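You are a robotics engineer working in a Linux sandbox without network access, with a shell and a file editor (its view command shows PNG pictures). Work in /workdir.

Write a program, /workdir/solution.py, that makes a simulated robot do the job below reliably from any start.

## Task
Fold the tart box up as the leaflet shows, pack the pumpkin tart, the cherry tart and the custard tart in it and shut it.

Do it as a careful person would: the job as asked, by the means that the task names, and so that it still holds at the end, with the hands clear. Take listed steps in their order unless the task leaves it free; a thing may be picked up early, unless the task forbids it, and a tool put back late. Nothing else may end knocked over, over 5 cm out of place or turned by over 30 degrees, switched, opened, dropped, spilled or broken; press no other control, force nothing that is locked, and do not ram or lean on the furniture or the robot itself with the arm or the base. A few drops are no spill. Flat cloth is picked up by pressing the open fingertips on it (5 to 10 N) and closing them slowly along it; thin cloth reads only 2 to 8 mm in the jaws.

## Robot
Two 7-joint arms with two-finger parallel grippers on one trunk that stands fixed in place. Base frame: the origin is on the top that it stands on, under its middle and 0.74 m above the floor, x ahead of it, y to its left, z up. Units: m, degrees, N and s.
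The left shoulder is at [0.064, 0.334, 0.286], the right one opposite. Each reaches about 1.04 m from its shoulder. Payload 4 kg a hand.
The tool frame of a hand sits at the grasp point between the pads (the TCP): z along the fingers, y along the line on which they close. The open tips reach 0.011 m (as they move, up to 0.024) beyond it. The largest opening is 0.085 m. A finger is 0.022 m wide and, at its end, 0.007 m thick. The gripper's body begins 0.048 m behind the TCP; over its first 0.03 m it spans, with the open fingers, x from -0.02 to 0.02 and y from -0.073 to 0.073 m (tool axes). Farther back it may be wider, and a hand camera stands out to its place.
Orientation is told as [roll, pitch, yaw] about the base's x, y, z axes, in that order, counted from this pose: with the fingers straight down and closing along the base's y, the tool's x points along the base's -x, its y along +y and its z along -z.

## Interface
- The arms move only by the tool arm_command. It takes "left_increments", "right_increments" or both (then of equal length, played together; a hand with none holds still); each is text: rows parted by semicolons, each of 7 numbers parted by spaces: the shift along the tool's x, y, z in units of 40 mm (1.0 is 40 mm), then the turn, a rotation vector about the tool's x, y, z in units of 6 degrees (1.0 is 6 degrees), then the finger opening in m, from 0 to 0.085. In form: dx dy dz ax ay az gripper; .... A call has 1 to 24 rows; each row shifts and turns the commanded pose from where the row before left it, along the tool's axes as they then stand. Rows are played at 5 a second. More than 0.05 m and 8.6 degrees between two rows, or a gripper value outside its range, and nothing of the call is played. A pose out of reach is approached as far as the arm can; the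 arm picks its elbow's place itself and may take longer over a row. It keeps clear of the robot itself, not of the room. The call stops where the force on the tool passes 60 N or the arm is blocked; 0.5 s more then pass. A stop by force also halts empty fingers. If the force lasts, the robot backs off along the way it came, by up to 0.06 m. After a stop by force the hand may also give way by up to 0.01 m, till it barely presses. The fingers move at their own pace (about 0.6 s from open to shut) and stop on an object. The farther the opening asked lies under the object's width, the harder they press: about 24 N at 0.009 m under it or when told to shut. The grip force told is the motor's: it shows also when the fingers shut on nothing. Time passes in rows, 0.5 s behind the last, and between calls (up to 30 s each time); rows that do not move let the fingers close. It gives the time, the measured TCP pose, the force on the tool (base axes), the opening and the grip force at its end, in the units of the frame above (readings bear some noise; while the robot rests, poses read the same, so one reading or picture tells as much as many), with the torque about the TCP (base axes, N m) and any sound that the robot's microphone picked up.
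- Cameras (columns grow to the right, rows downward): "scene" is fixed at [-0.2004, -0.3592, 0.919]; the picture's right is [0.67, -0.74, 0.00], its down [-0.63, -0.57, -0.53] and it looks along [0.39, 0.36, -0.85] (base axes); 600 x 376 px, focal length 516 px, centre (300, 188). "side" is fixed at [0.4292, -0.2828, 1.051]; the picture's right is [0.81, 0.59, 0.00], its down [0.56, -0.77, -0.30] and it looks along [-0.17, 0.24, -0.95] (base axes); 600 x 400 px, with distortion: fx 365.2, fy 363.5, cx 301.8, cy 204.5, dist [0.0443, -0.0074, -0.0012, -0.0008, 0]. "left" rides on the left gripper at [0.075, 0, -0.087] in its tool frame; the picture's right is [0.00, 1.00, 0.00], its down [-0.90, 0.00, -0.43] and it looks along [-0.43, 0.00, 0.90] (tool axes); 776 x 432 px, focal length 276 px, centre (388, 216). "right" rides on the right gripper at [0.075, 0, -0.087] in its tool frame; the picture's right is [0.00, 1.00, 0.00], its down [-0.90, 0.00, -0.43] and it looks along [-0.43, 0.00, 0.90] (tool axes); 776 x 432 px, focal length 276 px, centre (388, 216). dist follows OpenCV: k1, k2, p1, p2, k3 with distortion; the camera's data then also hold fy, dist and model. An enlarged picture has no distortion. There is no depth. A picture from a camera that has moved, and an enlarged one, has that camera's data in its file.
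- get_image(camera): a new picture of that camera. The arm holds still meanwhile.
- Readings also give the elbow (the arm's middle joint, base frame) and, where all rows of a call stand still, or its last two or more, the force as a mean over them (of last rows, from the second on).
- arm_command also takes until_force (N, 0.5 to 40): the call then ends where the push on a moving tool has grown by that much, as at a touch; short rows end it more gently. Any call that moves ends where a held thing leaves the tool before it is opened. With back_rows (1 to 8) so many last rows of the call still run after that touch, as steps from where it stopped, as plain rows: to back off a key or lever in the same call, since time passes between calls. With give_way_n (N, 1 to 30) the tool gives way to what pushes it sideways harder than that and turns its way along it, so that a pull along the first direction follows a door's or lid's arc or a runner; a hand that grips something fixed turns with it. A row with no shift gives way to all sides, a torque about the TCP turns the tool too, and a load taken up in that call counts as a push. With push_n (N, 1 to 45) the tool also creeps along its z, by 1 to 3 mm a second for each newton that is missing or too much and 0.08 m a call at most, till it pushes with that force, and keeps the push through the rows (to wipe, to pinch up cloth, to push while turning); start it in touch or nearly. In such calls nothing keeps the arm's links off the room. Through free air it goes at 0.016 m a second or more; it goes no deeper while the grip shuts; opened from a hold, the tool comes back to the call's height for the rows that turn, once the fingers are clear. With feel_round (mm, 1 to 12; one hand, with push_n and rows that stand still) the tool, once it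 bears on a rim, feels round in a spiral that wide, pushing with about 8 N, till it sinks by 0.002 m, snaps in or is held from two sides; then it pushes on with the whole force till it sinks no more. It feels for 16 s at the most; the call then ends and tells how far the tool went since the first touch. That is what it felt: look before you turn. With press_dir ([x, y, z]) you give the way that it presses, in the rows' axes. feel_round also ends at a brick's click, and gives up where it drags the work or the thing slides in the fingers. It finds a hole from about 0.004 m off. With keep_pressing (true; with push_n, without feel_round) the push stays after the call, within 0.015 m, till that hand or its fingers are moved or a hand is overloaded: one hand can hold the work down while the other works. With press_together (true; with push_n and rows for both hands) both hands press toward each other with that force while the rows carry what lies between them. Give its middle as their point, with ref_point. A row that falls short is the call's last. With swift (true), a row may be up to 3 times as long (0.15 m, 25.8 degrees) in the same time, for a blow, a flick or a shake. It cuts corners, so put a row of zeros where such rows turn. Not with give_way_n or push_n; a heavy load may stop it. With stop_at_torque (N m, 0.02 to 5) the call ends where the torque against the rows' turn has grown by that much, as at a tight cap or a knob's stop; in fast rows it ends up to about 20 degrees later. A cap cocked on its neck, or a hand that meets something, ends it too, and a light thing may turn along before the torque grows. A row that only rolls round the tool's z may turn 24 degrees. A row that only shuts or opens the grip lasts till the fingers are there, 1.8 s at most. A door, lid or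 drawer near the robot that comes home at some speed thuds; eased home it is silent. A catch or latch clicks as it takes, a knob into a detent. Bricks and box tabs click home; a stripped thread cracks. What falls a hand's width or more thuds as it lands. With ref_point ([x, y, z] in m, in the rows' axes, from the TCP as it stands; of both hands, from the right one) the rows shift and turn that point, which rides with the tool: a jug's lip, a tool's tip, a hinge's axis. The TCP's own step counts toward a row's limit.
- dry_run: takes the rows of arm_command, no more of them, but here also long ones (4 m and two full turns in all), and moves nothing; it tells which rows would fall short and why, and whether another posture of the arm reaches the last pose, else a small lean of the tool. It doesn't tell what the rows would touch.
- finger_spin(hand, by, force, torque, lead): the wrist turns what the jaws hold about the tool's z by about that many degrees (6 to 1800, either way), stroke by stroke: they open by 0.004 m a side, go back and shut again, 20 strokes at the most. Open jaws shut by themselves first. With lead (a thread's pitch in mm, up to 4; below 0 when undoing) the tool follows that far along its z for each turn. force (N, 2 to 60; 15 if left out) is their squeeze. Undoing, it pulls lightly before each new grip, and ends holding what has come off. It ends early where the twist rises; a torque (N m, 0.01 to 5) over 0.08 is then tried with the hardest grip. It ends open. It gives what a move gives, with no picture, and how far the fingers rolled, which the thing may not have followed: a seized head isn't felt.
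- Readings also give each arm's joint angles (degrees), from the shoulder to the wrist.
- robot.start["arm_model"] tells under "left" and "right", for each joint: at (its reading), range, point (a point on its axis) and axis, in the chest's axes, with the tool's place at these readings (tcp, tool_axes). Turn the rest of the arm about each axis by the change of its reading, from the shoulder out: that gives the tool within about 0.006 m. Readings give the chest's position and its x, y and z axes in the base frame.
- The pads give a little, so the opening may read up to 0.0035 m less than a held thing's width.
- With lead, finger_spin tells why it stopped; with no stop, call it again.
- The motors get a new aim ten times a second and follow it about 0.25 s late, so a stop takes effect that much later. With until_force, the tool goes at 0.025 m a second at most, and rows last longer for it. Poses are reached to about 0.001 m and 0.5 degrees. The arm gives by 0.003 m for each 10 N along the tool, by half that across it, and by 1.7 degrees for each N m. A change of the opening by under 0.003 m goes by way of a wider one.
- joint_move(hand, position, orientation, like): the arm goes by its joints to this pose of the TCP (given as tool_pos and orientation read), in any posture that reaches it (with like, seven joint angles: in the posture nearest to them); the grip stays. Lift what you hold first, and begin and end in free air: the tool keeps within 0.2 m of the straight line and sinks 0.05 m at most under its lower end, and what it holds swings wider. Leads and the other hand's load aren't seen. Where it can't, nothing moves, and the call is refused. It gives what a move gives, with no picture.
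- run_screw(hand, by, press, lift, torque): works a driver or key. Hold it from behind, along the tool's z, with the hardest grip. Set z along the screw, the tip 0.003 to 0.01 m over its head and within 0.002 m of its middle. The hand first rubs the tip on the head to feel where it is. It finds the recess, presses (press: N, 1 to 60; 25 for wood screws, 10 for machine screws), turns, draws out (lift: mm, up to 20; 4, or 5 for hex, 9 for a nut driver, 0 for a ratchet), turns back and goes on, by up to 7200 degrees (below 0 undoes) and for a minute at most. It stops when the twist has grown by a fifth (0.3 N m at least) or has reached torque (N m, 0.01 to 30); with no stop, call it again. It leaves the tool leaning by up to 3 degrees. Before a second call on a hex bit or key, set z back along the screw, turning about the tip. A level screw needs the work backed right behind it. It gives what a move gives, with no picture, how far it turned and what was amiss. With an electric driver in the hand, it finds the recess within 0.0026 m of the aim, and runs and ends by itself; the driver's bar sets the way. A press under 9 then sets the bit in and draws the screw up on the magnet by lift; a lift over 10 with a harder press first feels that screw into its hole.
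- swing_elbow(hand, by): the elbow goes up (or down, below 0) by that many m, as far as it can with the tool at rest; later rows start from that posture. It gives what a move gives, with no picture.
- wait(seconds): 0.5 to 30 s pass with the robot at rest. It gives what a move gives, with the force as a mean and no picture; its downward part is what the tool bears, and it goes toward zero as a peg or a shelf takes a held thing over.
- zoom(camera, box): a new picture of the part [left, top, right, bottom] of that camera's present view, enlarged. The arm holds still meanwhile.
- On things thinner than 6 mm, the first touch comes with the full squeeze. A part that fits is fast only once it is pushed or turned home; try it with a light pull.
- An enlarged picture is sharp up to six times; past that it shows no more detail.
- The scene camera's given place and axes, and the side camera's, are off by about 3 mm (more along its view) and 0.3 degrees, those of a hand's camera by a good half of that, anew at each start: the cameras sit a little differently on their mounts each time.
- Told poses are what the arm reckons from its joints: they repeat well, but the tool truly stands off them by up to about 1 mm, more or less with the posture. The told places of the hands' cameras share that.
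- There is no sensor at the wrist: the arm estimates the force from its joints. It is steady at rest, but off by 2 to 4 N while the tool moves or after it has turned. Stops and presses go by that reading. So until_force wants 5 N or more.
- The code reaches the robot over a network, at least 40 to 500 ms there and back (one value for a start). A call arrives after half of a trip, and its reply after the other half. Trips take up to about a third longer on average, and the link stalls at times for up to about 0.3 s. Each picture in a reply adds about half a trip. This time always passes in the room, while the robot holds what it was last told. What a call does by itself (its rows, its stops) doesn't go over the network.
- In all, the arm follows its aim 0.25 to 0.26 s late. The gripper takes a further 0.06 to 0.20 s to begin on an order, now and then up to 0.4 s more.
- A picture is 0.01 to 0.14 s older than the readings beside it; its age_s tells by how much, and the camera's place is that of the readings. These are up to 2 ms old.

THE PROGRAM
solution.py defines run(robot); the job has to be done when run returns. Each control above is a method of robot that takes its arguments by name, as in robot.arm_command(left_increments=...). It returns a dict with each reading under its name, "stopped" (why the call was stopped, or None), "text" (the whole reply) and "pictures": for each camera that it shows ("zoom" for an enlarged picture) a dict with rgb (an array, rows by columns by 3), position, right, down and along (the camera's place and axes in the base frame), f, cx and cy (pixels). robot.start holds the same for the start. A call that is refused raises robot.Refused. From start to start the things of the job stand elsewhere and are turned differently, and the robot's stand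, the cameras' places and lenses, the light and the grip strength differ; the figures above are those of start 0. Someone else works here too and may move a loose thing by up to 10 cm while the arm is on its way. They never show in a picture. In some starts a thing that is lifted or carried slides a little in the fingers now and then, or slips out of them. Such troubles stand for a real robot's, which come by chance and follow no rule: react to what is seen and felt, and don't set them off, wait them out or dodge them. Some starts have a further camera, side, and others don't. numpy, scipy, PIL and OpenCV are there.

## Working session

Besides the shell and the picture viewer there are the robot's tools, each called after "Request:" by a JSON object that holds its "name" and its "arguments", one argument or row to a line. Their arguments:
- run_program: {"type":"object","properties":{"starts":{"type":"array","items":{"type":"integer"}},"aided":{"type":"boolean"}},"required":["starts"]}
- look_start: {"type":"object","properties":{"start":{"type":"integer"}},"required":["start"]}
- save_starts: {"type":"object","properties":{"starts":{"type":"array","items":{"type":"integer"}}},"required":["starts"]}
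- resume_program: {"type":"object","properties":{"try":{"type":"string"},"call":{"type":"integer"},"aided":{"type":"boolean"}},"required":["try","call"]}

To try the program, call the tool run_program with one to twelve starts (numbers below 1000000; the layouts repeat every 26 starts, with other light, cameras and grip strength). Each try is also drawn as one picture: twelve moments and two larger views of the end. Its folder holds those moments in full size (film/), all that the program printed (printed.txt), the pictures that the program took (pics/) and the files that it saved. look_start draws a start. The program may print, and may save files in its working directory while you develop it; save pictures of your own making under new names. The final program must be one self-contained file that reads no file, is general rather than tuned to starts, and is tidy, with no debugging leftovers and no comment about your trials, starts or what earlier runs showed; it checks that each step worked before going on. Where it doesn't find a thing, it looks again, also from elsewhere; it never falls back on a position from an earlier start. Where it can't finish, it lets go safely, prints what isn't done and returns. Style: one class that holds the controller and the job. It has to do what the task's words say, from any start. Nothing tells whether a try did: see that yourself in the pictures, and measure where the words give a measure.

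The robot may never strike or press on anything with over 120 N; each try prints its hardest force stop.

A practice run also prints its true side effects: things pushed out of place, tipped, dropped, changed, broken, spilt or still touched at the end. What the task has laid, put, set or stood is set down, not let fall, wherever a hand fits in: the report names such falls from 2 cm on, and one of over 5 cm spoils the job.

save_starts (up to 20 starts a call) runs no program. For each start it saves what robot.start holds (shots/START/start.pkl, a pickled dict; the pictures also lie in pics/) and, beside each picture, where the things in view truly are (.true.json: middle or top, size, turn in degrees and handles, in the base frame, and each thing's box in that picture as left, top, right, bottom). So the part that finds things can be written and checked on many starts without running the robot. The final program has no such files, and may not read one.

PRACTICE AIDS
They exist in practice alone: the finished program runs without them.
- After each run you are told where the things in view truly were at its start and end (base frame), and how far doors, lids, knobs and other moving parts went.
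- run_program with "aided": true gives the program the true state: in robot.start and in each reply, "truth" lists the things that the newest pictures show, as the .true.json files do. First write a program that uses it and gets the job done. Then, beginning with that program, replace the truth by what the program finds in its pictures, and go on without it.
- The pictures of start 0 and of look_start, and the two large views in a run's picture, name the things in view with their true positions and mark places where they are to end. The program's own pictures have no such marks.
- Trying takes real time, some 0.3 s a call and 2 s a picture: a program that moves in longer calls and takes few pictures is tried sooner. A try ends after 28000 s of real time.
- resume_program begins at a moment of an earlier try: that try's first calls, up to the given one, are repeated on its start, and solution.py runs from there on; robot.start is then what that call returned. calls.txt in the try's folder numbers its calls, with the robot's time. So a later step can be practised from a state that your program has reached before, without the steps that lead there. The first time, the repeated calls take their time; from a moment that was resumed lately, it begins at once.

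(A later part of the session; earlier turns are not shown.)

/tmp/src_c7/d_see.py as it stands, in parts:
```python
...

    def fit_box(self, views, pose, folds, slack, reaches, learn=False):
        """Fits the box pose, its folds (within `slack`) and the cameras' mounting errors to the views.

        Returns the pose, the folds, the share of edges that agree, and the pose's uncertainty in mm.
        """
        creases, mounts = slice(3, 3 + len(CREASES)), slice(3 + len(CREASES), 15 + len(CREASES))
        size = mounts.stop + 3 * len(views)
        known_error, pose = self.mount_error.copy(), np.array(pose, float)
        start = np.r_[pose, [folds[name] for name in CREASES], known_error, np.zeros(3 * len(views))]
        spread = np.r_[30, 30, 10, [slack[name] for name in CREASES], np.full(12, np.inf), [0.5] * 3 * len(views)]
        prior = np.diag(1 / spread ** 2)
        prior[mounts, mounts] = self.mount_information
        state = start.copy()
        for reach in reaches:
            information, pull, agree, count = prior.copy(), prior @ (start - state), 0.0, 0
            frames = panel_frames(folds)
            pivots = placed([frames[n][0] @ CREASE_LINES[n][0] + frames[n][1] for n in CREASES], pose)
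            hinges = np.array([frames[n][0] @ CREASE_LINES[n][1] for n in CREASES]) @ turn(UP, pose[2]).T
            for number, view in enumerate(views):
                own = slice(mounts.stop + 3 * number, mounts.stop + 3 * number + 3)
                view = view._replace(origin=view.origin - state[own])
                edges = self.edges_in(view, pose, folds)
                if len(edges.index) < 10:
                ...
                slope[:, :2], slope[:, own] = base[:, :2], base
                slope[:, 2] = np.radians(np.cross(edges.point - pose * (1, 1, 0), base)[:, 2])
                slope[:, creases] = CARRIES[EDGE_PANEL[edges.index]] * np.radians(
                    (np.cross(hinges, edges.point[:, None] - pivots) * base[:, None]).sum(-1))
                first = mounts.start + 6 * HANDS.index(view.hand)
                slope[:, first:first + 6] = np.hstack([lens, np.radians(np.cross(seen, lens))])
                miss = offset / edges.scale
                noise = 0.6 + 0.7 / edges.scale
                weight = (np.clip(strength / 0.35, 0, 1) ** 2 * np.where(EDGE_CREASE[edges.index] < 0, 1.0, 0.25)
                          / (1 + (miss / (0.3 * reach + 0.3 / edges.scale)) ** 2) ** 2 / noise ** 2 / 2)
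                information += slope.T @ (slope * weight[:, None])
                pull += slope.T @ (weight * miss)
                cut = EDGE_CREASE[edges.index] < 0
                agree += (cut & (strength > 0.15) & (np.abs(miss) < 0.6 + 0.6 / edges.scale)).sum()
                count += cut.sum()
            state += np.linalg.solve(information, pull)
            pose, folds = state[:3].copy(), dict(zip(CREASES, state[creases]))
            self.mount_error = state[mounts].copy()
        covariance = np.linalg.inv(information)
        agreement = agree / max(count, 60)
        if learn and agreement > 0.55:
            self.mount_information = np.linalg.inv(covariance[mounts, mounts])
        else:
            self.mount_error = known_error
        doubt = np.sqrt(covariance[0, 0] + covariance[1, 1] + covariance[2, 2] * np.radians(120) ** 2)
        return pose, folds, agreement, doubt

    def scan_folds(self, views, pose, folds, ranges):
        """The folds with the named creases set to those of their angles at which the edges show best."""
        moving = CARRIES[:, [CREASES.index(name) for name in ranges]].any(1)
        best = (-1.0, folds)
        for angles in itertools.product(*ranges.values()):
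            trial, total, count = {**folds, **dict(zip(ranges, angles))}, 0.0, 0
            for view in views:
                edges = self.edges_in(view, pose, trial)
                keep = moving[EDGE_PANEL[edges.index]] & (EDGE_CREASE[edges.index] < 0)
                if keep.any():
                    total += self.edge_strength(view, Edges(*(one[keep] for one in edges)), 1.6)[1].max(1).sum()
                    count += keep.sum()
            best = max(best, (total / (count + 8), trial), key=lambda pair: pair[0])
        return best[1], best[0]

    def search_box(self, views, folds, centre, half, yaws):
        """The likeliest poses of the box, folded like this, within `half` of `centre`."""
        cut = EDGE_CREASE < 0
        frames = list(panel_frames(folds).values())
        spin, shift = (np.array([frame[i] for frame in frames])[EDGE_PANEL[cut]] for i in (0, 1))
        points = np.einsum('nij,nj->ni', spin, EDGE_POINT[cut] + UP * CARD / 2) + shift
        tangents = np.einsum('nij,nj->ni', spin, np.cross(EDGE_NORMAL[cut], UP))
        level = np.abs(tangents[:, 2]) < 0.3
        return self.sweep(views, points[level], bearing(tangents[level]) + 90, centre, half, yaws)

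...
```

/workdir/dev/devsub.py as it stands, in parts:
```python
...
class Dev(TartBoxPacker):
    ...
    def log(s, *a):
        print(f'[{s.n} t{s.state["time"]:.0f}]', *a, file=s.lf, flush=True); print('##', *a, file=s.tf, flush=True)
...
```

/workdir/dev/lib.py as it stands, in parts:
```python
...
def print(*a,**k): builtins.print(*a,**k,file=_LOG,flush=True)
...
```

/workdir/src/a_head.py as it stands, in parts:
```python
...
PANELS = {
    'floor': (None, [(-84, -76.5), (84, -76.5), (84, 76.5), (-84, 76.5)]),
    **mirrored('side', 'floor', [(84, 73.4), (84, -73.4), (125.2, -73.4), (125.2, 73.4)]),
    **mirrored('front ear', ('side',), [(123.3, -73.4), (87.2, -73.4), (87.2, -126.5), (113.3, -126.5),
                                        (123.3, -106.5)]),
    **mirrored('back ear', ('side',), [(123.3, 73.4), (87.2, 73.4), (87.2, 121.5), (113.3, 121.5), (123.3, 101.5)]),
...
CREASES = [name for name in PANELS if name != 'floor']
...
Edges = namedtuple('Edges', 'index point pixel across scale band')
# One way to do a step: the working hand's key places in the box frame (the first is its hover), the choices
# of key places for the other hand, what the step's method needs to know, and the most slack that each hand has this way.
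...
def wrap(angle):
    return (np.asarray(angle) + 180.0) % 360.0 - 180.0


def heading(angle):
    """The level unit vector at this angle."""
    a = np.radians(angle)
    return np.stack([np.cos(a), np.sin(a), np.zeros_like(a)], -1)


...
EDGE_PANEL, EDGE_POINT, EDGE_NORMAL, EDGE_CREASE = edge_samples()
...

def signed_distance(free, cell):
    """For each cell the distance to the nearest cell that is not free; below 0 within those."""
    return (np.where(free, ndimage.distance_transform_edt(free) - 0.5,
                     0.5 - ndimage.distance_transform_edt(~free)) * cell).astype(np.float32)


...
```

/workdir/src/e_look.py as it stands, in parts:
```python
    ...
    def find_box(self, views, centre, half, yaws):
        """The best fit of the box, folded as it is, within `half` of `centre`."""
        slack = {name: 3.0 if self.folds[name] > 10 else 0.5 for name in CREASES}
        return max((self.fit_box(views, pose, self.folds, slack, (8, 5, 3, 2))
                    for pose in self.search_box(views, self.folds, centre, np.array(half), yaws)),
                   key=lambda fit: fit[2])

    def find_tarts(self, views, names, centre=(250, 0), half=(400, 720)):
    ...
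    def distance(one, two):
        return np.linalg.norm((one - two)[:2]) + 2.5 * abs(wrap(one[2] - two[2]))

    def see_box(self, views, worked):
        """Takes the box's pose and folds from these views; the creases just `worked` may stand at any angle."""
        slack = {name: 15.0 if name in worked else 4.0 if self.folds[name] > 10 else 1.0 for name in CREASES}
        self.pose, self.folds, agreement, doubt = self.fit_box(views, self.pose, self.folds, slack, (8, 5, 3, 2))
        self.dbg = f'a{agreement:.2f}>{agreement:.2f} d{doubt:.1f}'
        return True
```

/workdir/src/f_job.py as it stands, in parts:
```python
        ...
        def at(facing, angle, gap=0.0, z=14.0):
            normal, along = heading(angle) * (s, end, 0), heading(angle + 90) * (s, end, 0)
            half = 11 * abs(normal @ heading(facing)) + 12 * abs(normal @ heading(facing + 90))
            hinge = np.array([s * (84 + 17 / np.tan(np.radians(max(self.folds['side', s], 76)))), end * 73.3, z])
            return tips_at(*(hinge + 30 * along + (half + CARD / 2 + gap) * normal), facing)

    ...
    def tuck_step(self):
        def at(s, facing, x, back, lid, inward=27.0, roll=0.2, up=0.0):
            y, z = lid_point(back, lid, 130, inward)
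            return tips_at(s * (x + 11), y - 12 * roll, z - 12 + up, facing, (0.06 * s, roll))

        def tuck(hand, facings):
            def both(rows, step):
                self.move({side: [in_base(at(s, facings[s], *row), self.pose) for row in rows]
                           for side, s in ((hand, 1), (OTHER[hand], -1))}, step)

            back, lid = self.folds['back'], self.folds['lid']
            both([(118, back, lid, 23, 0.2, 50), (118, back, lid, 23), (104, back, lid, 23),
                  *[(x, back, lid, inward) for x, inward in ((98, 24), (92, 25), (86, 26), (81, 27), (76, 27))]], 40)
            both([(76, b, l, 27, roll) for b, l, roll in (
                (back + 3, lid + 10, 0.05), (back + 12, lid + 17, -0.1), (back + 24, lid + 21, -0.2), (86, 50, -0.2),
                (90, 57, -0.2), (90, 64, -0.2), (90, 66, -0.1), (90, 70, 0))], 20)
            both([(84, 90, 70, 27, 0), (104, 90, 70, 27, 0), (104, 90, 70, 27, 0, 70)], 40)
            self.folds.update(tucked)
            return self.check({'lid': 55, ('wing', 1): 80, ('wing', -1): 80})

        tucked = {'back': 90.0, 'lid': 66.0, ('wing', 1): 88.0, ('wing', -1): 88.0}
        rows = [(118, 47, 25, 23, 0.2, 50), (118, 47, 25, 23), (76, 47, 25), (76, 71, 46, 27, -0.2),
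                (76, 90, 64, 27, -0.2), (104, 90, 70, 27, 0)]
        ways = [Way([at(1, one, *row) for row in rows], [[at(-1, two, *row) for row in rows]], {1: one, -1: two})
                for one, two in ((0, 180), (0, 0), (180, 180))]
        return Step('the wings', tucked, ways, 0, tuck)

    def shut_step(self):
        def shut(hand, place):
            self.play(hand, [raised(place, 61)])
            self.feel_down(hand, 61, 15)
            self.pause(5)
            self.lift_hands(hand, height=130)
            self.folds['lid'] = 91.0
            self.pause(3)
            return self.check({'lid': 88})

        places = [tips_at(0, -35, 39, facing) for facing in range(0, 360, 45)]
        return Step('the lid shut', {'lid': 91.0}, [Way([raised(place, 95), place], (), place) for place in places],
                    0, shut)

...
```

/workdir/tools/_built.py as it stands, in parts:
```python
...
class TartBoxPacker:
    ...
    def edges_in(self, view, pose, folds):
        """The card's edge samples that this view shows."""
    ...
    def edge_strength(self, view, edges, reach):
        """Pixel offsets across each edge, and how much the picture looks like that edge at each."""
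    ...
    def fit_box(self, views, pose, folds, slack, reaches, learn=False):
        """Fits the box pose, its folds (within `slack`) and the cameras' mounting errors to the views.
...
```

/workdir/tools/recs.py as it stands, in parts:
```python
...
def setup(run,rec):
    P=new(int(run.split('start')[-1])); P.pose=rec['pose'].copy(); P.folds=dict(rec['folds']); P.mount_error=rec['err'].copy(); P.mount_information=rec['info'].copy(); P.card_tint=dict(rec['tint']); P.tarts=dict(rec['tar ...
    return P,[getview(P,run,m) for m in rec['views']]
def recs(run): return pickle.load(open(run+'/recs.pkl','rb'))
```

```bash
cd /workdir; cat tools/recs.py tools/t_see.py tools/t_sup.py tools/t_ov.py tools/base.py; ls runs | tail -30; ls runs/055* | head -30; cat tools/brief.py
```

```text
from base import *
import os
import functools
@functools.lru_cache(None)
def files(run):
    ns=[int(l.split()[0]) for l in open(run+'/calls.txt') if 'get_image' in l]
    fs=sorted((f for f in glob.glob(run+'/pics/*.png') if not os.path.basename(f).startswith('000')),key=lambda f:int(os.path.basename(f).split('_')[0]))
    return dict(zip(ns,fs))
def getview(P,run,m):
    pic=dict(m['pic'],rgb=np.array(Image.open(files(run)[m['n']]).convert('RGB'))); P.state.update(m['r']); return P.to_view(m['hand'],pic)
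def setup(run,rec):
    P=new(int(run.split('start')[-1])); P.pose=rec['pose'].copy(); P.folds=dict(rec['folds']); P.mount_error=rec['err'].copy(); P.mount_information=rec['info'].copy(); P.card_tint=dict(rec['tint']); P.tarts=dict(rec['tarts'])
    return P,[getview(P,run,m) for m in rec['views']]
def recs(run): return pickle.load(open(run+'/recs.pkl','rb'))
from recs import *
import sys
SH={n:(n if isinstance(n,str) else ''.join(w[0] for w in n[0].split())+'+-'[n[1]<0]) for n in CREASES}
for run in sorted(sum((glob.glob('/workdir/runs/'+a+'*') for a in sys.argv[1:]),[])):
    for rec in recs(run):
        if rec['tp'] is None or (not rec['worked'] and M.TartBoxPacker.distance(rec['tp'],rec['pose'])<8): continue
        P,V=setup(run,rec); t=time.time(); pose,folds=P.see_box(V,rec['worked']); d=pose-rec['tp']; d[2]=wrap(d[2]); tf=rec['tf']
        print(run[-10:],rec['views'][0]['n'],d.round(1),P.dbg,' '.join(f'{SH[n]}:{folds[n]:.0f}/{tf[n]:.0f}' for n in tf if n in rec['worked'] or abs(folds[n]-tf[n])>4),'%.1fs'%(time.time()-t))
from recs import *
import sys
SH={n:(n if isinstance(n,str) else ''.join(w[0] for w in n[0].split())+'+-'[n[1]<0]) for n in CREASES}
def sup(P,V,pose,folds,name):
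    own=EDGE_PANEL==list(PANELS).index(name); own|=np.isin(EDGE_CREASE,[i for i,c in enumerate(CREASES) if PANELS[c][0]==name]); own&=EDGE_CREASE!=CREASES.index(name)
    S=[]
    for v in V:
        e=P.edges_in(v,pose,folds); k=own[e.index]
        if k.any(): S+=list(P.edge_strength(v,Edges(*(o[k] for o in e)),1.2)[1].max(1))
    S=np.array(S); return ((S>0.2).sum()/max(len(S),1),len(S))
for run in sorted(sum((glob.glob('/workdir/runs/'+a+'*') for a in sys.argv[1:]),[])):
    R=recs(run); out=[]
    for i,rec in enumerate(R):
        if rec['tp'] is None or not rec['worked'] or len(rec['worked'])>3: continue
        P,V=setup(run,rec); f={**rec['folds'],**rec['tf']}
        pose,f,_,_=P.fit_box(V,rec['tp'],f,dict.fromkeys(CREASES,1.5),(3,2,1.5))
        P0,V0=setup(run,R[i-1]); f0={**R[i-1]['folds'],**R[i-1]['tf']}; pose0,f0,_,_=P0.fit_box(V0,R[i-1]['tp'],f0,dict.fromkeys(CREASES,1.5),(3,2,1.5))
        for n in rec['worked']:
            t=sup(P,V,pose,f,n); A=[a for a in range(0,121,4) if abs(a-f[n])>13]; o=max((sup(P,V,pose,{**f,n:a},n)+(a,) for a in A),key=lambda x:x[0]*x[1]/(x[1]+4))
            fa=max((sup(P0,V0,pose0,{**f0,n:f[n]+d},n) for d in range(-12,13,4)),key=lambda x:x[0]*x[1]/(x[1]+4))
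            out.append(f'{SH[n]}{f[n]:.0f} T{t[0]:.2f}/{t[1]} O{o[0]:.2f}/{o[1]}@{o[2]} F{fa[0]:.2f}/{fa[1]}')
    print(run[-8:],' | '.join(out))
# t_ov.py run:n ... : crops of both views with the true model overlaid
from recs import *
import sys
rows=[]
for a in sys.argv[1:]:
    r,n=a.split(':'); run='/workdir/runs/'+r
    rec=[x for x in recs(run) if abs(x['views'][0]['n']-int(n))<=1][0]; P,V=setup(run,rec)
    pose=rec["tp"] if rec["tp"] is not None else rec["pose"]; f={**rec["folds"],**rec["tf"]}; ims=[]; pose,f,_,_=P.fit_box(V,pose,f,dict.fromkeys(CREASES,1.5),(3,2,1.5))
    for v in V[:2]:
        im=overlay(P,v,pose,f); im=cv2.resize(im,None,fx=.8,fy=.8,interpolation=cv2.INTER_AREA); cv2.putText(im,a,(4,14),0,.5,(255,255,0),1); ims.append(im)
    rows.append(np.hstack(ims))
Image.fromarray(np.vstack(rows)).save('/tmp/m.png')
# offline harness: builds the class from src parts
import pickle,numpy as np,glob,time,cv2
from PIL import Image
np.set_printoptions(precision=2,suppress=True,linewidth=200)
def source(parts=None):
    fs=sorted(glob.glob('/workdir/src/[a-y]_*.py')); return ''.join(open(f).read() for f in fs)
open('/workdir/tools/_built.py','w').write(source())
from _built import *
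import _built as M
class Fake:
    def __init__(s,start): s.start=start
    class Refused(Exception): pass
def new(s=0):
    return M.TartBoxPacker(Fake(pickle.load(open(f'/workdir/shots/{s%26}/start.pkl','rb'))))
def views_of(P,raw):
    out=[]
    for v in raw:
        if v['cam'] in HANDS: P.state.update(v['r']); out.append(P.to_view(v['cam'],v))
    return out
def true_pose(T):
    b=T['tart box']; A=[];Bq=[]
    for n,l in (('left side',(-84,0)),('right side',(84,0)),('front wall',(0,-76.5)),('back wall',(0,76.5))):
        if n in T and T[n]['at']==b['at']: A.append(l); Bq.append(np.array(T[n]['pivot'][:2])*1000)
    A=np.array(A+[(0,0)],float); Bq=np.array(Bq+[np.array(b['centre'][:2])*1000]); a=np.radians(b['yaw']); A0=A-A.mean(0); B0=Bq-Bq.mean(0)
    r=A0@np.array([[np.cos(a),np.sin(a)],[-np.sin(a),np.cos(a)]]); a+=(r[:,0]*B0[:,1]-r[:,1]*B0[:,0]).sum()/((A0**2).sum()+3400)
    c=Bq.mean(0)-A.mean(0)@np.array([[np.cos(a),np.sin(a)],[-np.sin(a),np.cos(a)]])
    return np.array([*c,np.degrees(a)])
def overlay(P,v,pose,folds,reach=2,k=1):
    im=(cv2.cvtColor(v.colour,cv2.COLOR_Lab2RGB)*255).clip(0,255).astype(np.uint8); im[v.clear==0]//=2; im[v.clear==0,2]+=50
    im=cv2.resize(im,None,fx=k,fy=k,interpolation=cv2.INTER_CUBIC); e=P.edges_in(v,pose,folds)
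    if len(e.index):
        off,st=P.match_edges(v,e,reach)
        for p,o,s,sc in zip(e.pixel,off,st,e.scale):
            cv2.circle(im,tuple(np.round(((p+.5)*k-.5)*8).astype(int)),8,(0,200,0) if s>.15 and abs(o/sc)<.6+.6/sc else (255,0,0),-1,cv2.LINE_AA,3)
    return im
047_start0
047_start7
048_start0
048_start1
048_start22
048_start7
049_start7
050_start7
051_start7
052_start7
053_start7
054_start0
055_start28
055_start29
055_start30
055_start31
055_start33
055_start34
055_start43
055_start48
055_start50
055_start51
056_start28
057_start28
058_start28
059_start28
060_start28
061_start28
062_start29
063_start43
runs/055_start28:
calls.txt
film
film.png
log.txt
map.pkl
pics
printed.txt
recs.pkl
solution.py
state.pkl
trace.txt

runs/055_start29:
calls.txt
film
film.png
log.txt
map.pkl
pics
printed.txt
recs.pkl
solution.py
state.pkl
trace.txt

runs/055_start30:
calls.txt
film
film.png
# brief.py RUNGLOB [-a]: condensed logs
import sys,glob,re
for d in sorted(glob.glob('/workdir/runs/'+sys.argv[1]+'*')):
    print('==',d.split('/')[-1]); line=''
    for l in open(d+'/log.txt'):
        l=l.rstrip().replace('array','').replace('the ',''); m=re.match(r'\[(\d+) t(\d+)\] (.*)',l)
        if not m: print(l[:160]); continue
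        n,t,x=m.groups(); x=re.sub(r'\s+',' ',x).replace('[ ','[').replace(' ]',']').strip()
        if x.startswith('STEP'):
            if line: print(line)
            line=f'{n} t{t} {x[5:]}:'
        elif x.startswith('look'):
            v=[[float(q) for q in g.split()] for g in re.findall(r'\[([^\]]*)\]',x)[:2]]; big=lambda p,k:(p[0]**2+p[1]**2)**.5+2*abs(p[2])>k
            rest=re.sub(r'.*\]','',x); a=re.search(r'a([\d.]+)>([\d.]+) d([\d.]+)',rest); rest=rest.replace(a.group(0),'') if a else rest
            if big(v[0],5): line+=f' mv{v[0]}'.replace(' ','').replace('mv',' mv')
            if len(v)>1 and big(v[1],2.5): line+=f' ERR{v[1]}@{n}'.replace(', ',',')
            if a and float(a.group(2))<.6: line+=f' lowagree{a.group(2)}@{n}'
            e,_,tr=rest.partition('|')
            if re.search(r'=-?([6-9]|\d\d)',e) and len(v)>1: line+=f' ferr({e.strip()})@{n}'
            elif len(v)==1 and e.strip(): line+=' '+e.strip()
            if tr: line+=tr.replace(' true','')
        elif x.startswith('shift'): line+=' shift'
        elif x.startswith('plan'): line+=' plan'+x.split()[3] if int(x.split()[1])>2 or line else ''
        elif x.startswith('way'): line+=' w'+x[4]+'.'.join(x.split()[2:-2])+'/'+x.split()[-1]
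        elif x.startswith('stock'): pass
        else: line+=' '+x[:150]+(f'@{n}' if x[:4] in('TROU','REFU') else '')
    print(line)
```

```bash
cd /workdir; cat > /tmp/a.py <<'E'
import glob,re,numpy as np
for d in sorted(glob.glob('runs/055*')):
    out=[];n=0;step=''
    for l in open(d+'/log.txt'):
        if 'STEP' in l: step=l.split('STEP')[1].strip().replace('the ','')
        if ' look mv' not in l: continue
        n+=1; c=l.split()[0][1:]
        v=[np.array(g.split(),float) for g in re.findall(r'\[([^\]t]*)\]',l)[:2]]
        a=float(re.search(r'a([\d.]+)>',l).group(1)); dd=float(re.search(r' d([\d.]+)',l).group(1)); fe=l.split(']')[-1].split(' a0')[0].strip()
        big=[x for x in fe.split() if abs(float(x.split('=')[1]))>6]
        e=np.hypot(*v[1][:2])+2*abs(v[1][2])
        if e>2.6 or a<.45 or big: out.append(f'{c}:{step[:14]}{"*" if "true" in l else ""} mv{np.hypot(*v[0][:2])+2*abs(v[0][2]):.0f} e{e:.1f} a{a} d{dd} {" ".join(big)}')
    print(d[-7:],n,' | '.join(out))
E
python /tmp/a.py
```

```text
start28 59 26:left side wall mv16 e12.4 a0.5 d1.3  | 60:left side wall* mv11 e7.4 a0.25 d1.3  | 197:front wall* mv1 e0.4 a0.77 d0.9 front=36 rim=28 inner=74 | 243:left wing* mv1 e1.2 a0.87 d0.8 w-=47 | 337:back wall* mv2 e1.3 a0.76 d1.1 lid=-8 | 454:wings* mv15 e12.7 a0.68 d1.5 
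start29 40 24:right side wal mv28 e28.9 a0.07 d1.7  | 32:right side wal mv9 e4.2 a0.63 d1.0  | 162:left front ear* mv1 e1.5 a0.85 d0.8 fe-=7 | 218:front wall* mv1 e1.1 a0.78 d0.9 fe+=7 front=90 rim=62 inner=76 | 241:front wall* mv2 e0.9 a0.82 d0.9 s+=8 front=89 rim=62 inner=76 | 283:front wall* mv2 e1.1 a0.86 d0.9 front=91 rim=61 inner=68 | 306:front wall* mv2 e1.4 a0.88 d0.9 front=90 rim=61 inner=68
start30 58 28:right side wal mv33 e33.0 a0.14 d1.9  | 61:right side wal* mv5 e0.6 a0.6 d0.9 s+=7 | 168:right front ea* mv0 e0.8 a0.82 d0.8 s+=-8 | 227:right wing* mv3 e1.3 a0.78 d0.9 w+=39 | 446:wings* mv15 e13.1 a0.59 d1.5 
start31 53 25:right side wal mv14 e7.1 a0.58 d1.1  | 102:left back ear* mv5 e1.9 a0.78 d0.8 s-=9 | 170:front wall* mv27 e27.0 a0.09 d1.6 s+=7 s-=7 front=56 rim=56 inner=81 | 175:front wall* mv24 e20.9 a0.39 d1.1 rim=-15 inner=-9 | 238:left wing* mv15 e6.6 a0.47 d1.1 s+=-7 | 376:wings* mv14 e13.3 a0.65 d1.6  | 381:lid shut mv0 e0.3 a0.23 d2.4  | 389:lid shut* mv0 e1.6 a0.42 d2.4 
start33 75 29:right side wal mv23 e22.4 a0.18 d1.6  | 97:left side wall* mv8 e3.9 a0.57 d1.0  | 229:front wall mv4 e2.7 a0.78 d1.0 Traceback (most recent call last):
  File "/tmp/a.py", line 10, in <module>
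    big=[x for x in fe.split() if abs(float(x.split('=')[1]))>6]
                                            ~~~~~~~~~~~~^^^
IndexError: list index out of range
```

```bash
cd /workdir; cat > /tmp/s1.py <<'E'
import sys; sys.path.insert(0,'/workdir/tools')
from recs import *
SH={n:(n if isinstance(n,str) else ''.join(w[0] for w in n[0].split())+'+-'[n[1]<0]) for n in PANELS}
def sup(P,V,pose,folds):
    H=np.zeros((2,len(PANELS)));C=H.copy()
    for v in V:
        e=P.edges_in(v,pose,folds)
        if len(e.index):
            s=P.edge_strength(v,e,1.2)[1].max(1); k=(EDGE_CREASE[e.index]>=0).astype(int)
            np.add.at(H,(k,EDGE_PANEL[e.index]),np.clip((s-.1)/.2,0,1)); np.add.at(C,(k,EDGE_PANEL[e.index]),1)
    return H,C
run='/workdir/runs/055_start'+sys.argv[1]
for rec in recs(run):
    if rec['tp'] is None or not (rec['worked'] or rec['step'] in('the lid shut','the wings','the cherry tart')): continue
    t=time.time(); P,V=setup(run,rec); t1=time.time(); f={**rec['folds'],**rec['tf']}
    pose,f,a,d=P.fit_box(V,rec['tp'],f,dict.fromkeys(CREASES,1.5),(8,5,3,2)); t2=time.time(); H,C=sup(P,V,pose,f); t3=time.time()
    N=list(PANELS)
    print(rec['step'][4:],f'a{a:.2f} cut{H[0].sum()/C[0].sum():.2f}/{C[0].sum():.0f} cr{H[1].sum()/max(C[1].sum(),1):.2f}/{C[1].sum():.0f}',*[f'{SH[n]}:{H[0,N.index(n)]:.0f}/{C[0,N.index(n)]:.0f},{H[1,N.index(n)]:.0f}/{C[1,N.index(n)]:.0f}' for n in rec['worked']])
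print(t1-t,t2-t1,t3-t2)
E
python /tmp/s1.py 31; python /tmp/s1.py 30
```

```text
right side wall a0.92 cut0.86/465 cr0.96/87 s+:57/62,54/58
left side wall a0.89 cut0.79/451 cr0.52/70 s-:15/32,20/35
right back ear a0.93 cut0.85/499 cr0.65/122 be+:10/10,0/0
left back ear a0.87 cut0.81/526 cr0.82/199 be-:10/10,0/0
left front ear a0.82 cut0.74/449 cr0.37/198 fe-:25/27,7/7
right front ear a0.91 cut0.86/443 cr0.62/178 fe+:27/38,0/7
front wall a0.09 cut0.15/500 cr0.10/245 front:0/23,0/0 inner:10/40,0/0
front wall a0.88 cut0.80/551 cr0.71/445 front:18/21,53/87 rim:0/1,11/32 inner:30/36,0/0 s+:35/61,21/43 s-:48/49,74/76 fe+:25/38,2/7 fe-:31/36,2/3
front wall a0.89 cut0.83/390 cr0.86/329 front:6/9,0/0 inner:10/20,16/31
right wing a0.94 cut0.87/438 cr0.87/408 w+:33/33,17/26
left wing a0.92 cut0.88/452 cr0.92/505 w-:43/44,42/42
flap a0.92 cut0.93/278 cr0.73/383 flap:67/68,39/57
back wall a0.82 cut0.81/324 cr0.88/374 back:20/29,0/0
lid a0.74 cut0.81/209 cr0.84/442 back:5/8,15/15 lid:4/6,66/94
cherry tart a0.73 cut0.70/244 cr0.83/390
wings a0.87 cut0.86/263 cr0.83/358
wings a0.82 cut0.91/163 cr0.98/336 lid:7/7,146/146 w+:22/23,26/26 w-:0/0,0/0
lid shut a0.42 cut0.87/45 cr0.98/166
lid shut a0.35 cut0.82/57 cr0.99/196 lid:4/4,102/102
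0.16919994354248047 0.041953086853027344 0.007911920547485352
right side wall a0.86 cut0.81/508 cr0.50/55 s+:9/37,18/42
left side wall a0.98 cut0.95/447 cr0.95/116 s-:59/62,54/58
right back ear a0.94 cut0.86/440 cr0.88/161 be+:29/50,11/14
left back ear a0.95 cut0.92/551 cr0.90/196 be-:27/35,6/7
left front ear a0.87 cut0.80/441 cr0.72/234 fe-:29/54,9/14
right front ear a0.91 cut0.85/471 cr0.69/133 fe+:11/11,0/0
front wall a0.91 cut0.82/489 cr0.66/123 front:16/17,0/0 rim:2/2,0/0 inner:29/29,0/0 s+:34/45,44/60 s-:17/35,5/8 fe+:14/25,0/0 fe-:18/31,3/7
front wall a0.89 cut0.81/510 cr0.63/149 front:21/22,0/0 rim:3/3,0/0 inner:30/30,0/0 s+:31/44,46/66 s-:20/39,9/16 fe+:21/38,2/7 fe-:21/37,3/7
front wall a0.87 cut0.76/396 cr0.80/317 front:1/2,0/0 inner:13/20,10/10
right wing a0.86 cut0.77/457 cr0.84/370 w+:47/49,0/0
right wing a0.88 cut0.77/456 cr0.87/462 w+:41/43,38/41
left wing a0.84 cut0.77/473 cr0.72/480 w-:36/37,22/28
flap a0.86 cut0.85/291 cr0.74/375 flap:41/60,34/49
back wall a0.76 cut0.74/310 cr0.74/325 back:27/29,0/0
lid a0.79 cut0.70/234 cr0.61/460 back:6/8,12/14 lid:4/6,63/98
cherry tart a0.79 cut0.76/257 cr0.84/347
wings a0.80 cut0.72/279 cr0.83/419
wings a0.85 cut0.80/204 cr0.90/373 lid:8/8,133/147 w+:23/23,26/26 w-:17/25,19/26
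lid shut a0.76 cut0.85/121 cr0.89/375
lid shut a0.67 cut0.93/106 cr0.91/347 lid:6/6,138/140
0.1599130630493164 0.041068077087402344 0.007617950439453125
```

```bash
cd /workdir; cat tools/ed.py; cp -r src /tmp/src_ctx8; cat > /tmp/e.py <<'E'
import sys; sys.path.insert(0,'/workdir/tools')
from ed import *
p='/workdir/src/e_look.py'; s=open(p).read()
s=s[:s.index('    def see_box(')]+'''    def see_box(self, views, folds, worked):
        """Takes the box's pose and folds from these views, and tells whether they leave no doubt.

        The folds should be as given, but the creases just `worked` may have stayed short of that.
        """
        slack = {name: 12.0 if name in worked else 4.0 if folds[name] > 10 else 1.0 for name in CREASES}
        fits = [self.fit_box(views, self.pose, folds, slack)]
        for half, spin, enough in ((40, 14, 0.75), (130, 44, 0.6)):
            if max(fits).agreement < enough:
                for guess in (folds, self.folds)[:1 + bool(worked)]:
                    fits += [self.fit_box(views, pose, guess, slack) for pose in self.search_box(
                        views, guess, self.pose[:2], np.array([half, half]), self.pose[2] + np.arange(-spin, spin, 2))]
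        if worked:
            guesses = [self.folds] + [{**folds, **{name: share * folds[name] for name in worked}}
                                      for share in (0, 0.2, 0.4, 0.55, 0.7, 0.85, 1, 1.15)]
            fits += [self.fit_box(views, max(fits).pose, guess, slack) for guess in guesses]
        best = max(fits)
        rivals = [fit.score for fit in fits if self.distance(fit.pose, best.pose) > 7
                  or any(abs(fit.folds[name] - best.folds[name]) > 15 for name in worked)]
        self.dbg = f'a{best.agreement:.2f} d{best.doubt:.1f} s{best.score:.0f} m{best.score - max(rivals, default=0):.0f} n{len(fits)}'
        if best.agreement > 0.5:
            self.pose, self.folds = best.pose, best.folds
        return best.agreement > 0.55 and best.doubt < 2.6 and best.score > max(rivals, default=0) + 5
'''
s=s.replace('''        return max((self.fit_box(views, pose, self.folds, slack, (8, 5, 3, 2))
                    for pose in self.search_box(views, self.folds, centre, np.array(half), yaws)),
                   key=lambda fit: fit[2])
''','''        return max(self.fit_box(views, pose, self.folds, slack)
                   for pose in self.search_box(views, self.folds, centre, np.array(half), yaws))
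''')
open(p,'w').write(s)
p='/workdir/src/d_see.py'; s=open(p).read()
s=s.replace('''    def fit_box(self, views, pose, folds, slack, reaches, learn=False):
        """Fits the box pose, its folds (within `slack`) and the cameras' mounting errors to the views.

        Returns the pose, the folds, the share of edges that agree, and the pose's uncertainty in mm.
        """''','''    def fit_box(self, views, pose, folds, slack, reaches=(8, 5, 3, 2, 1.5), learn=False):
        """Fits the box pose, its folds (within `slack`) and the cameras' mounting errors to the views."""''')
s=s.replace("information, pull, agree, count = prior.copy(), prior @ (start - state), 0.0, 0","information, pull, tally = prior.copy(), prior @ (start - state), np.zeros(3)")
s=s.replace('''                weight = (np.clip(strength / 0.35, 0, 1) ** 2 * np.where(EDGE_CREASE[edges.index] < 0, 1.0, 0.25)
                          / (1''','''                worth = np.where(EDGE_CREASE[edges.index] < 0, 1.0, 0.5)
                weight = ((np.clip(strength / 0.35, 0, 1) * worth) ** 2
                          / (1''')
s=s.replace('''                cut = EDGE_CREASE[edges.index] < 0
                agree += (cut & (strength > 0.15) & (np.abs(miss) < 0.6 + 0.6 / edges.scale)).sum()
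                count += cut.sum()
''','''                seen = np.clip(strength / 0.2 - 0.5, 0, 1) * np.clip(3 - 2 * np.abs(miss) / noise, 0, 1)
                tally += np.array([seen, np.where(edges.band > 0.8, 0.5, 0.3), np.ones_like(seen)]) @ worth
''')
s=s.replace("agreement = agree / max(count, 60)","agreement = tally[0] / max(tally[2], 60)")
s=s.replace("        return pose, folds, agreement, doubt\n","        return Fit(tally[0] - tally[1], agreement, doubt, pose, folds)\n")
a=s.index('    def scan_folds'); b=s.index('    def search_box'); s=s[:a]+s[b:]
open(p,'w').write(s)
p='/workdir/src/a_head.py'; s=open(p).read()
s=s.replace("# One way to do a step:","""# The box as fitted to views: how much their edges speak for it, the share of its edges that they show, the
# uncertainty of its pose in mm, its pose and its folds.
Fit = namedtuple('Fit', 'score agreement doubt pose folds')
# One way to do a step:""")
open(p,'w').write(s)
E
python /tmp/e.py; sed -i 's/max(fits)/best_of(fits)/g; s/return max(self.fit_box/return best_of(self.fit_box/; s/^                   for pose in self.search_box(views, self.folds, centre/                       for pose in self.search_box(views, self.folds, centre/' src/e_look.py
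python - <<'E'
p='/workdir/src/a_head.py'; s=open(p).read()
s=s.replace("def signed_distance(","def best_of(fits):\n    return max(fits, key=lambda fit: fit.score)\n\n\ndef signed_distance(")
open(p,'w').write(s)
E
cat > tools/t_see.py <<'E'
# t_see.py MODE runs...: MODE 0 as run, 1 box disturbed, 2 step failed (previous look judged as this step's check)
from recs import *
import sys
SH={n:(n if isinstance(n,str) else ''.join(w[0] for w in n[0].split())+'+-'[n[1]<0]) for n in CREASES}
mode=int(sys.argv[1]); rng=np.random.default_rng(0)
for run in sorted(sum((glob.glob('/workdir/runs/'+a+'*') for a in sys.argv[2:]),[])):
    R=recs(run); out=[]; n=0; t=time.time()
    for i,rec in enumerate(R):
        W=rec['worked']; exp=rec['folds']; before={**R[i-1]['folds'],**R[i-1]['tf']} if i and W else exp
        if mode==1 and i%4: continue
        if mode==2:
            if not W or len(W)>3: continue
            j=[k for k in range(i) if R[k]['worked']]
            if not j: continue
            rec=R[j[-1]]; before={**rec['folds'],**rec['tf']}; exp={**before,**{n:exp[n] for n in W}}
        if rec['tp'] is None: continue
        if 'inner' in W: W=('front','rim','inner')
        P,V=setup(run,rec); P.folds=before
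        if mode==2: P.pose=rec['tp'].copy()
        if mode==1: a=rng.uniform(0,360); P.pose=rec['tp']+heading(a)*rng.uniform(10,100)+(0,0,rng.uniform(-20,20))
        p0=P.pose.copy(); sure=P.see_box(V,exp,W); d=P.pose-rec['tp']; d[2]=wrap(d[2]); tf=rec['tf']; n+=1; e=np.hypot(*d[:2])+2*abs(d[2])
        fe=[f'{SH[n]}:{P.folds[n]:.0f}/{tf[n]:.0f}' for n in tf if abs(P.folds[n]-tf[n])>(6 if n in W and n!='rim' else 10)]
        if e>3 or fe or not sure: out.append(f"{rec['views'][0]['n']}:{rec['step'][4:16]}{'*'*bool(W)} {'BAD' if sure else 'uns'} e{e:.0f} {P.dbg} {' '.join(fe[:4])}")
    print(run[-7:],n,'%.0fs'%(time.time()-t),' | '.join(out),flush=True)
E
cd tools; export OMP_NUM_THREADS=1 OPENBLAS_NUM_THREADS=1; python t_see.py 0 055_start2 055_start30 055_start31 055_start34 > /tmp/o1 & sleep 2; python t_see.py 0 055_start33 055_start4 055_start50 > /tmp/o2; wait; cat /tmp/o1 /tmp/o2
```

```text
def sub(f,a,b,n=1):
    f='/workdir/src/'+f if not f.startswith('/') else f
    s=open(f).read(); assert s.count(a)>=1,(f,a); assert n==0 or s.count(a)==n,(f,a,s.count(a)); open(f,'w').write(s.replace(a,b))
def between(f,a,b,new):
    f='/workdir/src/'+f if not f.startswith('/') else f
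    s=open(f).read(); i=s.index(a); j=s.index(b,i+1) if b else len(s); open(f,'w').write(s[:i]+new+s[j:])
start28 59 44s 166:left front e* uns e1 a0.77 d0.8 s215 m4 n10  | 196:front wall* BAD e0 a0.77 d0.8 s258 m26 n16 inner:46/30 rim:41/55 | 343:lid uns e0 a0.49 d1.3 s37 m89 n6  | 453:wings* BAD e12 a0.69 d1.3 s115 m15 n15 w+:77/86 w-:70/86
start29 40 32s 161:left front e* uns e2 a0.80 d0.8 s231 m1 n10 fe-:1/87 | 217:front wall* BAD e1 a0.82 d0.8 s307 m35 n14 inner:-3/29 rim:-2/21
start30 58 54s 167:right front * uns e1 a0.72 d0.9 s193 m1 n15 fe+:-1/90 s+:70/81
start31 53 37s 169:front wall* uns e27 a0.16 d1.6 s-102 m20 n26 inner:-0/15 rim:0/26 front:0/30 | 174:front wall* BAD e2 a0.73 d0.8 s248 m7 n16 inner:16/23 rim:29/42 | 375:wings* BAD e4 a0.92 d1.1 s188 m84 n18  | 388:lid shut* BAD e2 a0.80 d2.4 s82 m12 n10 lid:60/91
start34 46 23s 156:left front e* uns e1 a0.91 d0.9 s226 m4 n10  | 209:front wall* BAD e1 a0.90 d0.8 s344 m14 n10 inner:24/35 front:9/0
start33 75 65s 169:left front e* uns e1 a0.76 d0.9 s192 m4 n10  | 200:right front * uns e1 a0.78 d0.9 s192 m0 n12 fe+:100/88
start43 50 40s 211:front wall* BAD e1 a0.79 d0.9 s243 m23 n15 inner:50/32 rim:43/56 | 233:front wall* BAD e1 a0.74 d0.8 s266 m15 n16 inner:18/32 rim:36/56 | 254:front wall* BAD e1 a0.84 d0.8 s309 m18 n10 inner:33/27 | 275:front wall* BAD e1 a0.81 d0.9 s300 m6 n10 front:48/42 | 314:front wall BAD e3 a0.76 d1.3 s97 m97 n1  | 333:front wall* BAD e2 a0.77 d0.9 s267 m35 n14 fe+:91/103 rim:60/134 fe-:93/114 inner:29/46 | 356:front wall* BAD e2 a0.83 d0.8 s347 m166 n14 fe+:103/91
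start48 63 41s 177:right front * uns e1 a0.90 d0.8 s293 m3 n10  | 231:front wall* BAD e1 a0.78 d0.8 s259 m12 n15 inner:0/33 rim:0/57 front:1/50
start50 39 20s 133:right front * uns e1 a0.91 d0.8 s235 m4 n10 fe+:97/89
```

```bash
cd /workdir/tools; python t_ov.py 055_start31:388 055_start29:161 055_start30:167
```

```text
Traceback (most recent call last):
  File "/workdir/tools/t_ov.py", line 8, in <module>
    pose=rec["tp"] if rec["tp"] is not None else rec["pose"]; f={**rec["folds"],**rec["tf"]}; ims=[]; pose,f,_,_=P.fit_box(V,pose,f,dict.fromkeys(CREASES,1.5),(3,2,1.5))
                                                                                                      ^^^^^^^^^^
ValueError: too many values to unpack (expected 4)
```

View /tmp/m.png

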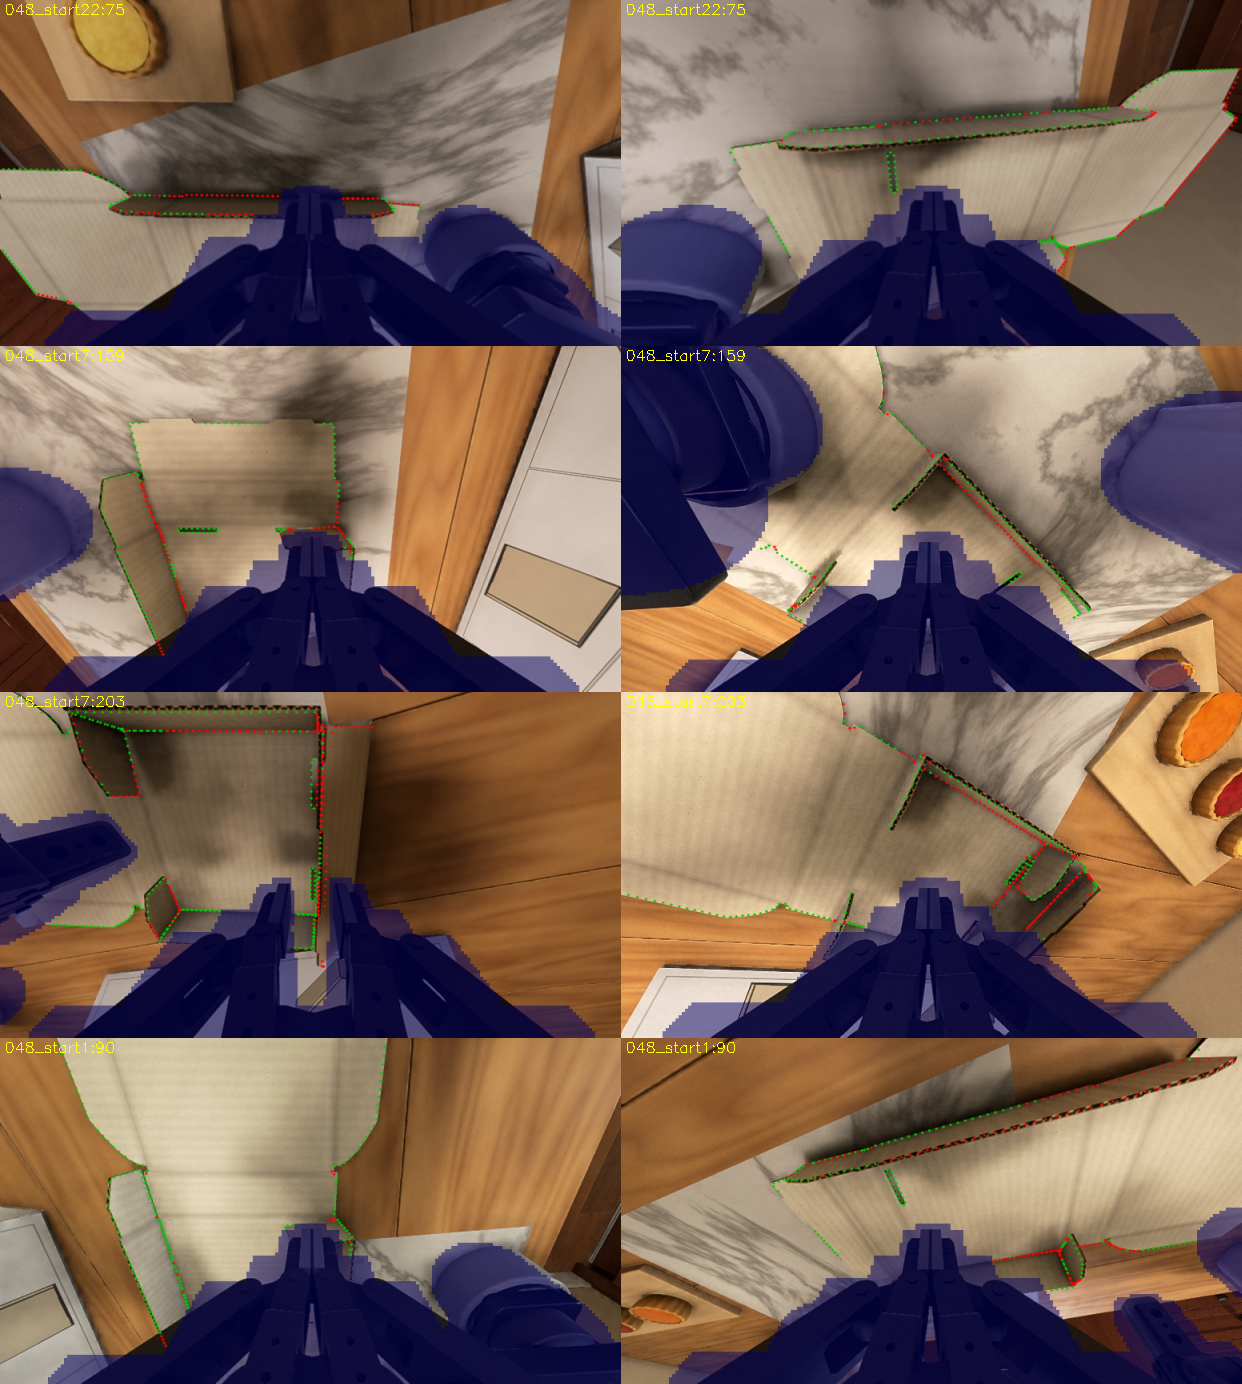

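```bash
cd /workdir/tools; sed -i 's/pose,f,_,_=P.fit_box(V,pose,f,dict.fromkeys(CREASES,1.5),(3,2,1.5))/pose,f=P.fit_box(V,pose,f,dict.fromkeys(CREASES,1.5),(3,2,1.5))[3:]/' t_ov.py; python t_ov.py 055_start31:388 055_start29:161 055_start30:167
```

```text
(no output)
```

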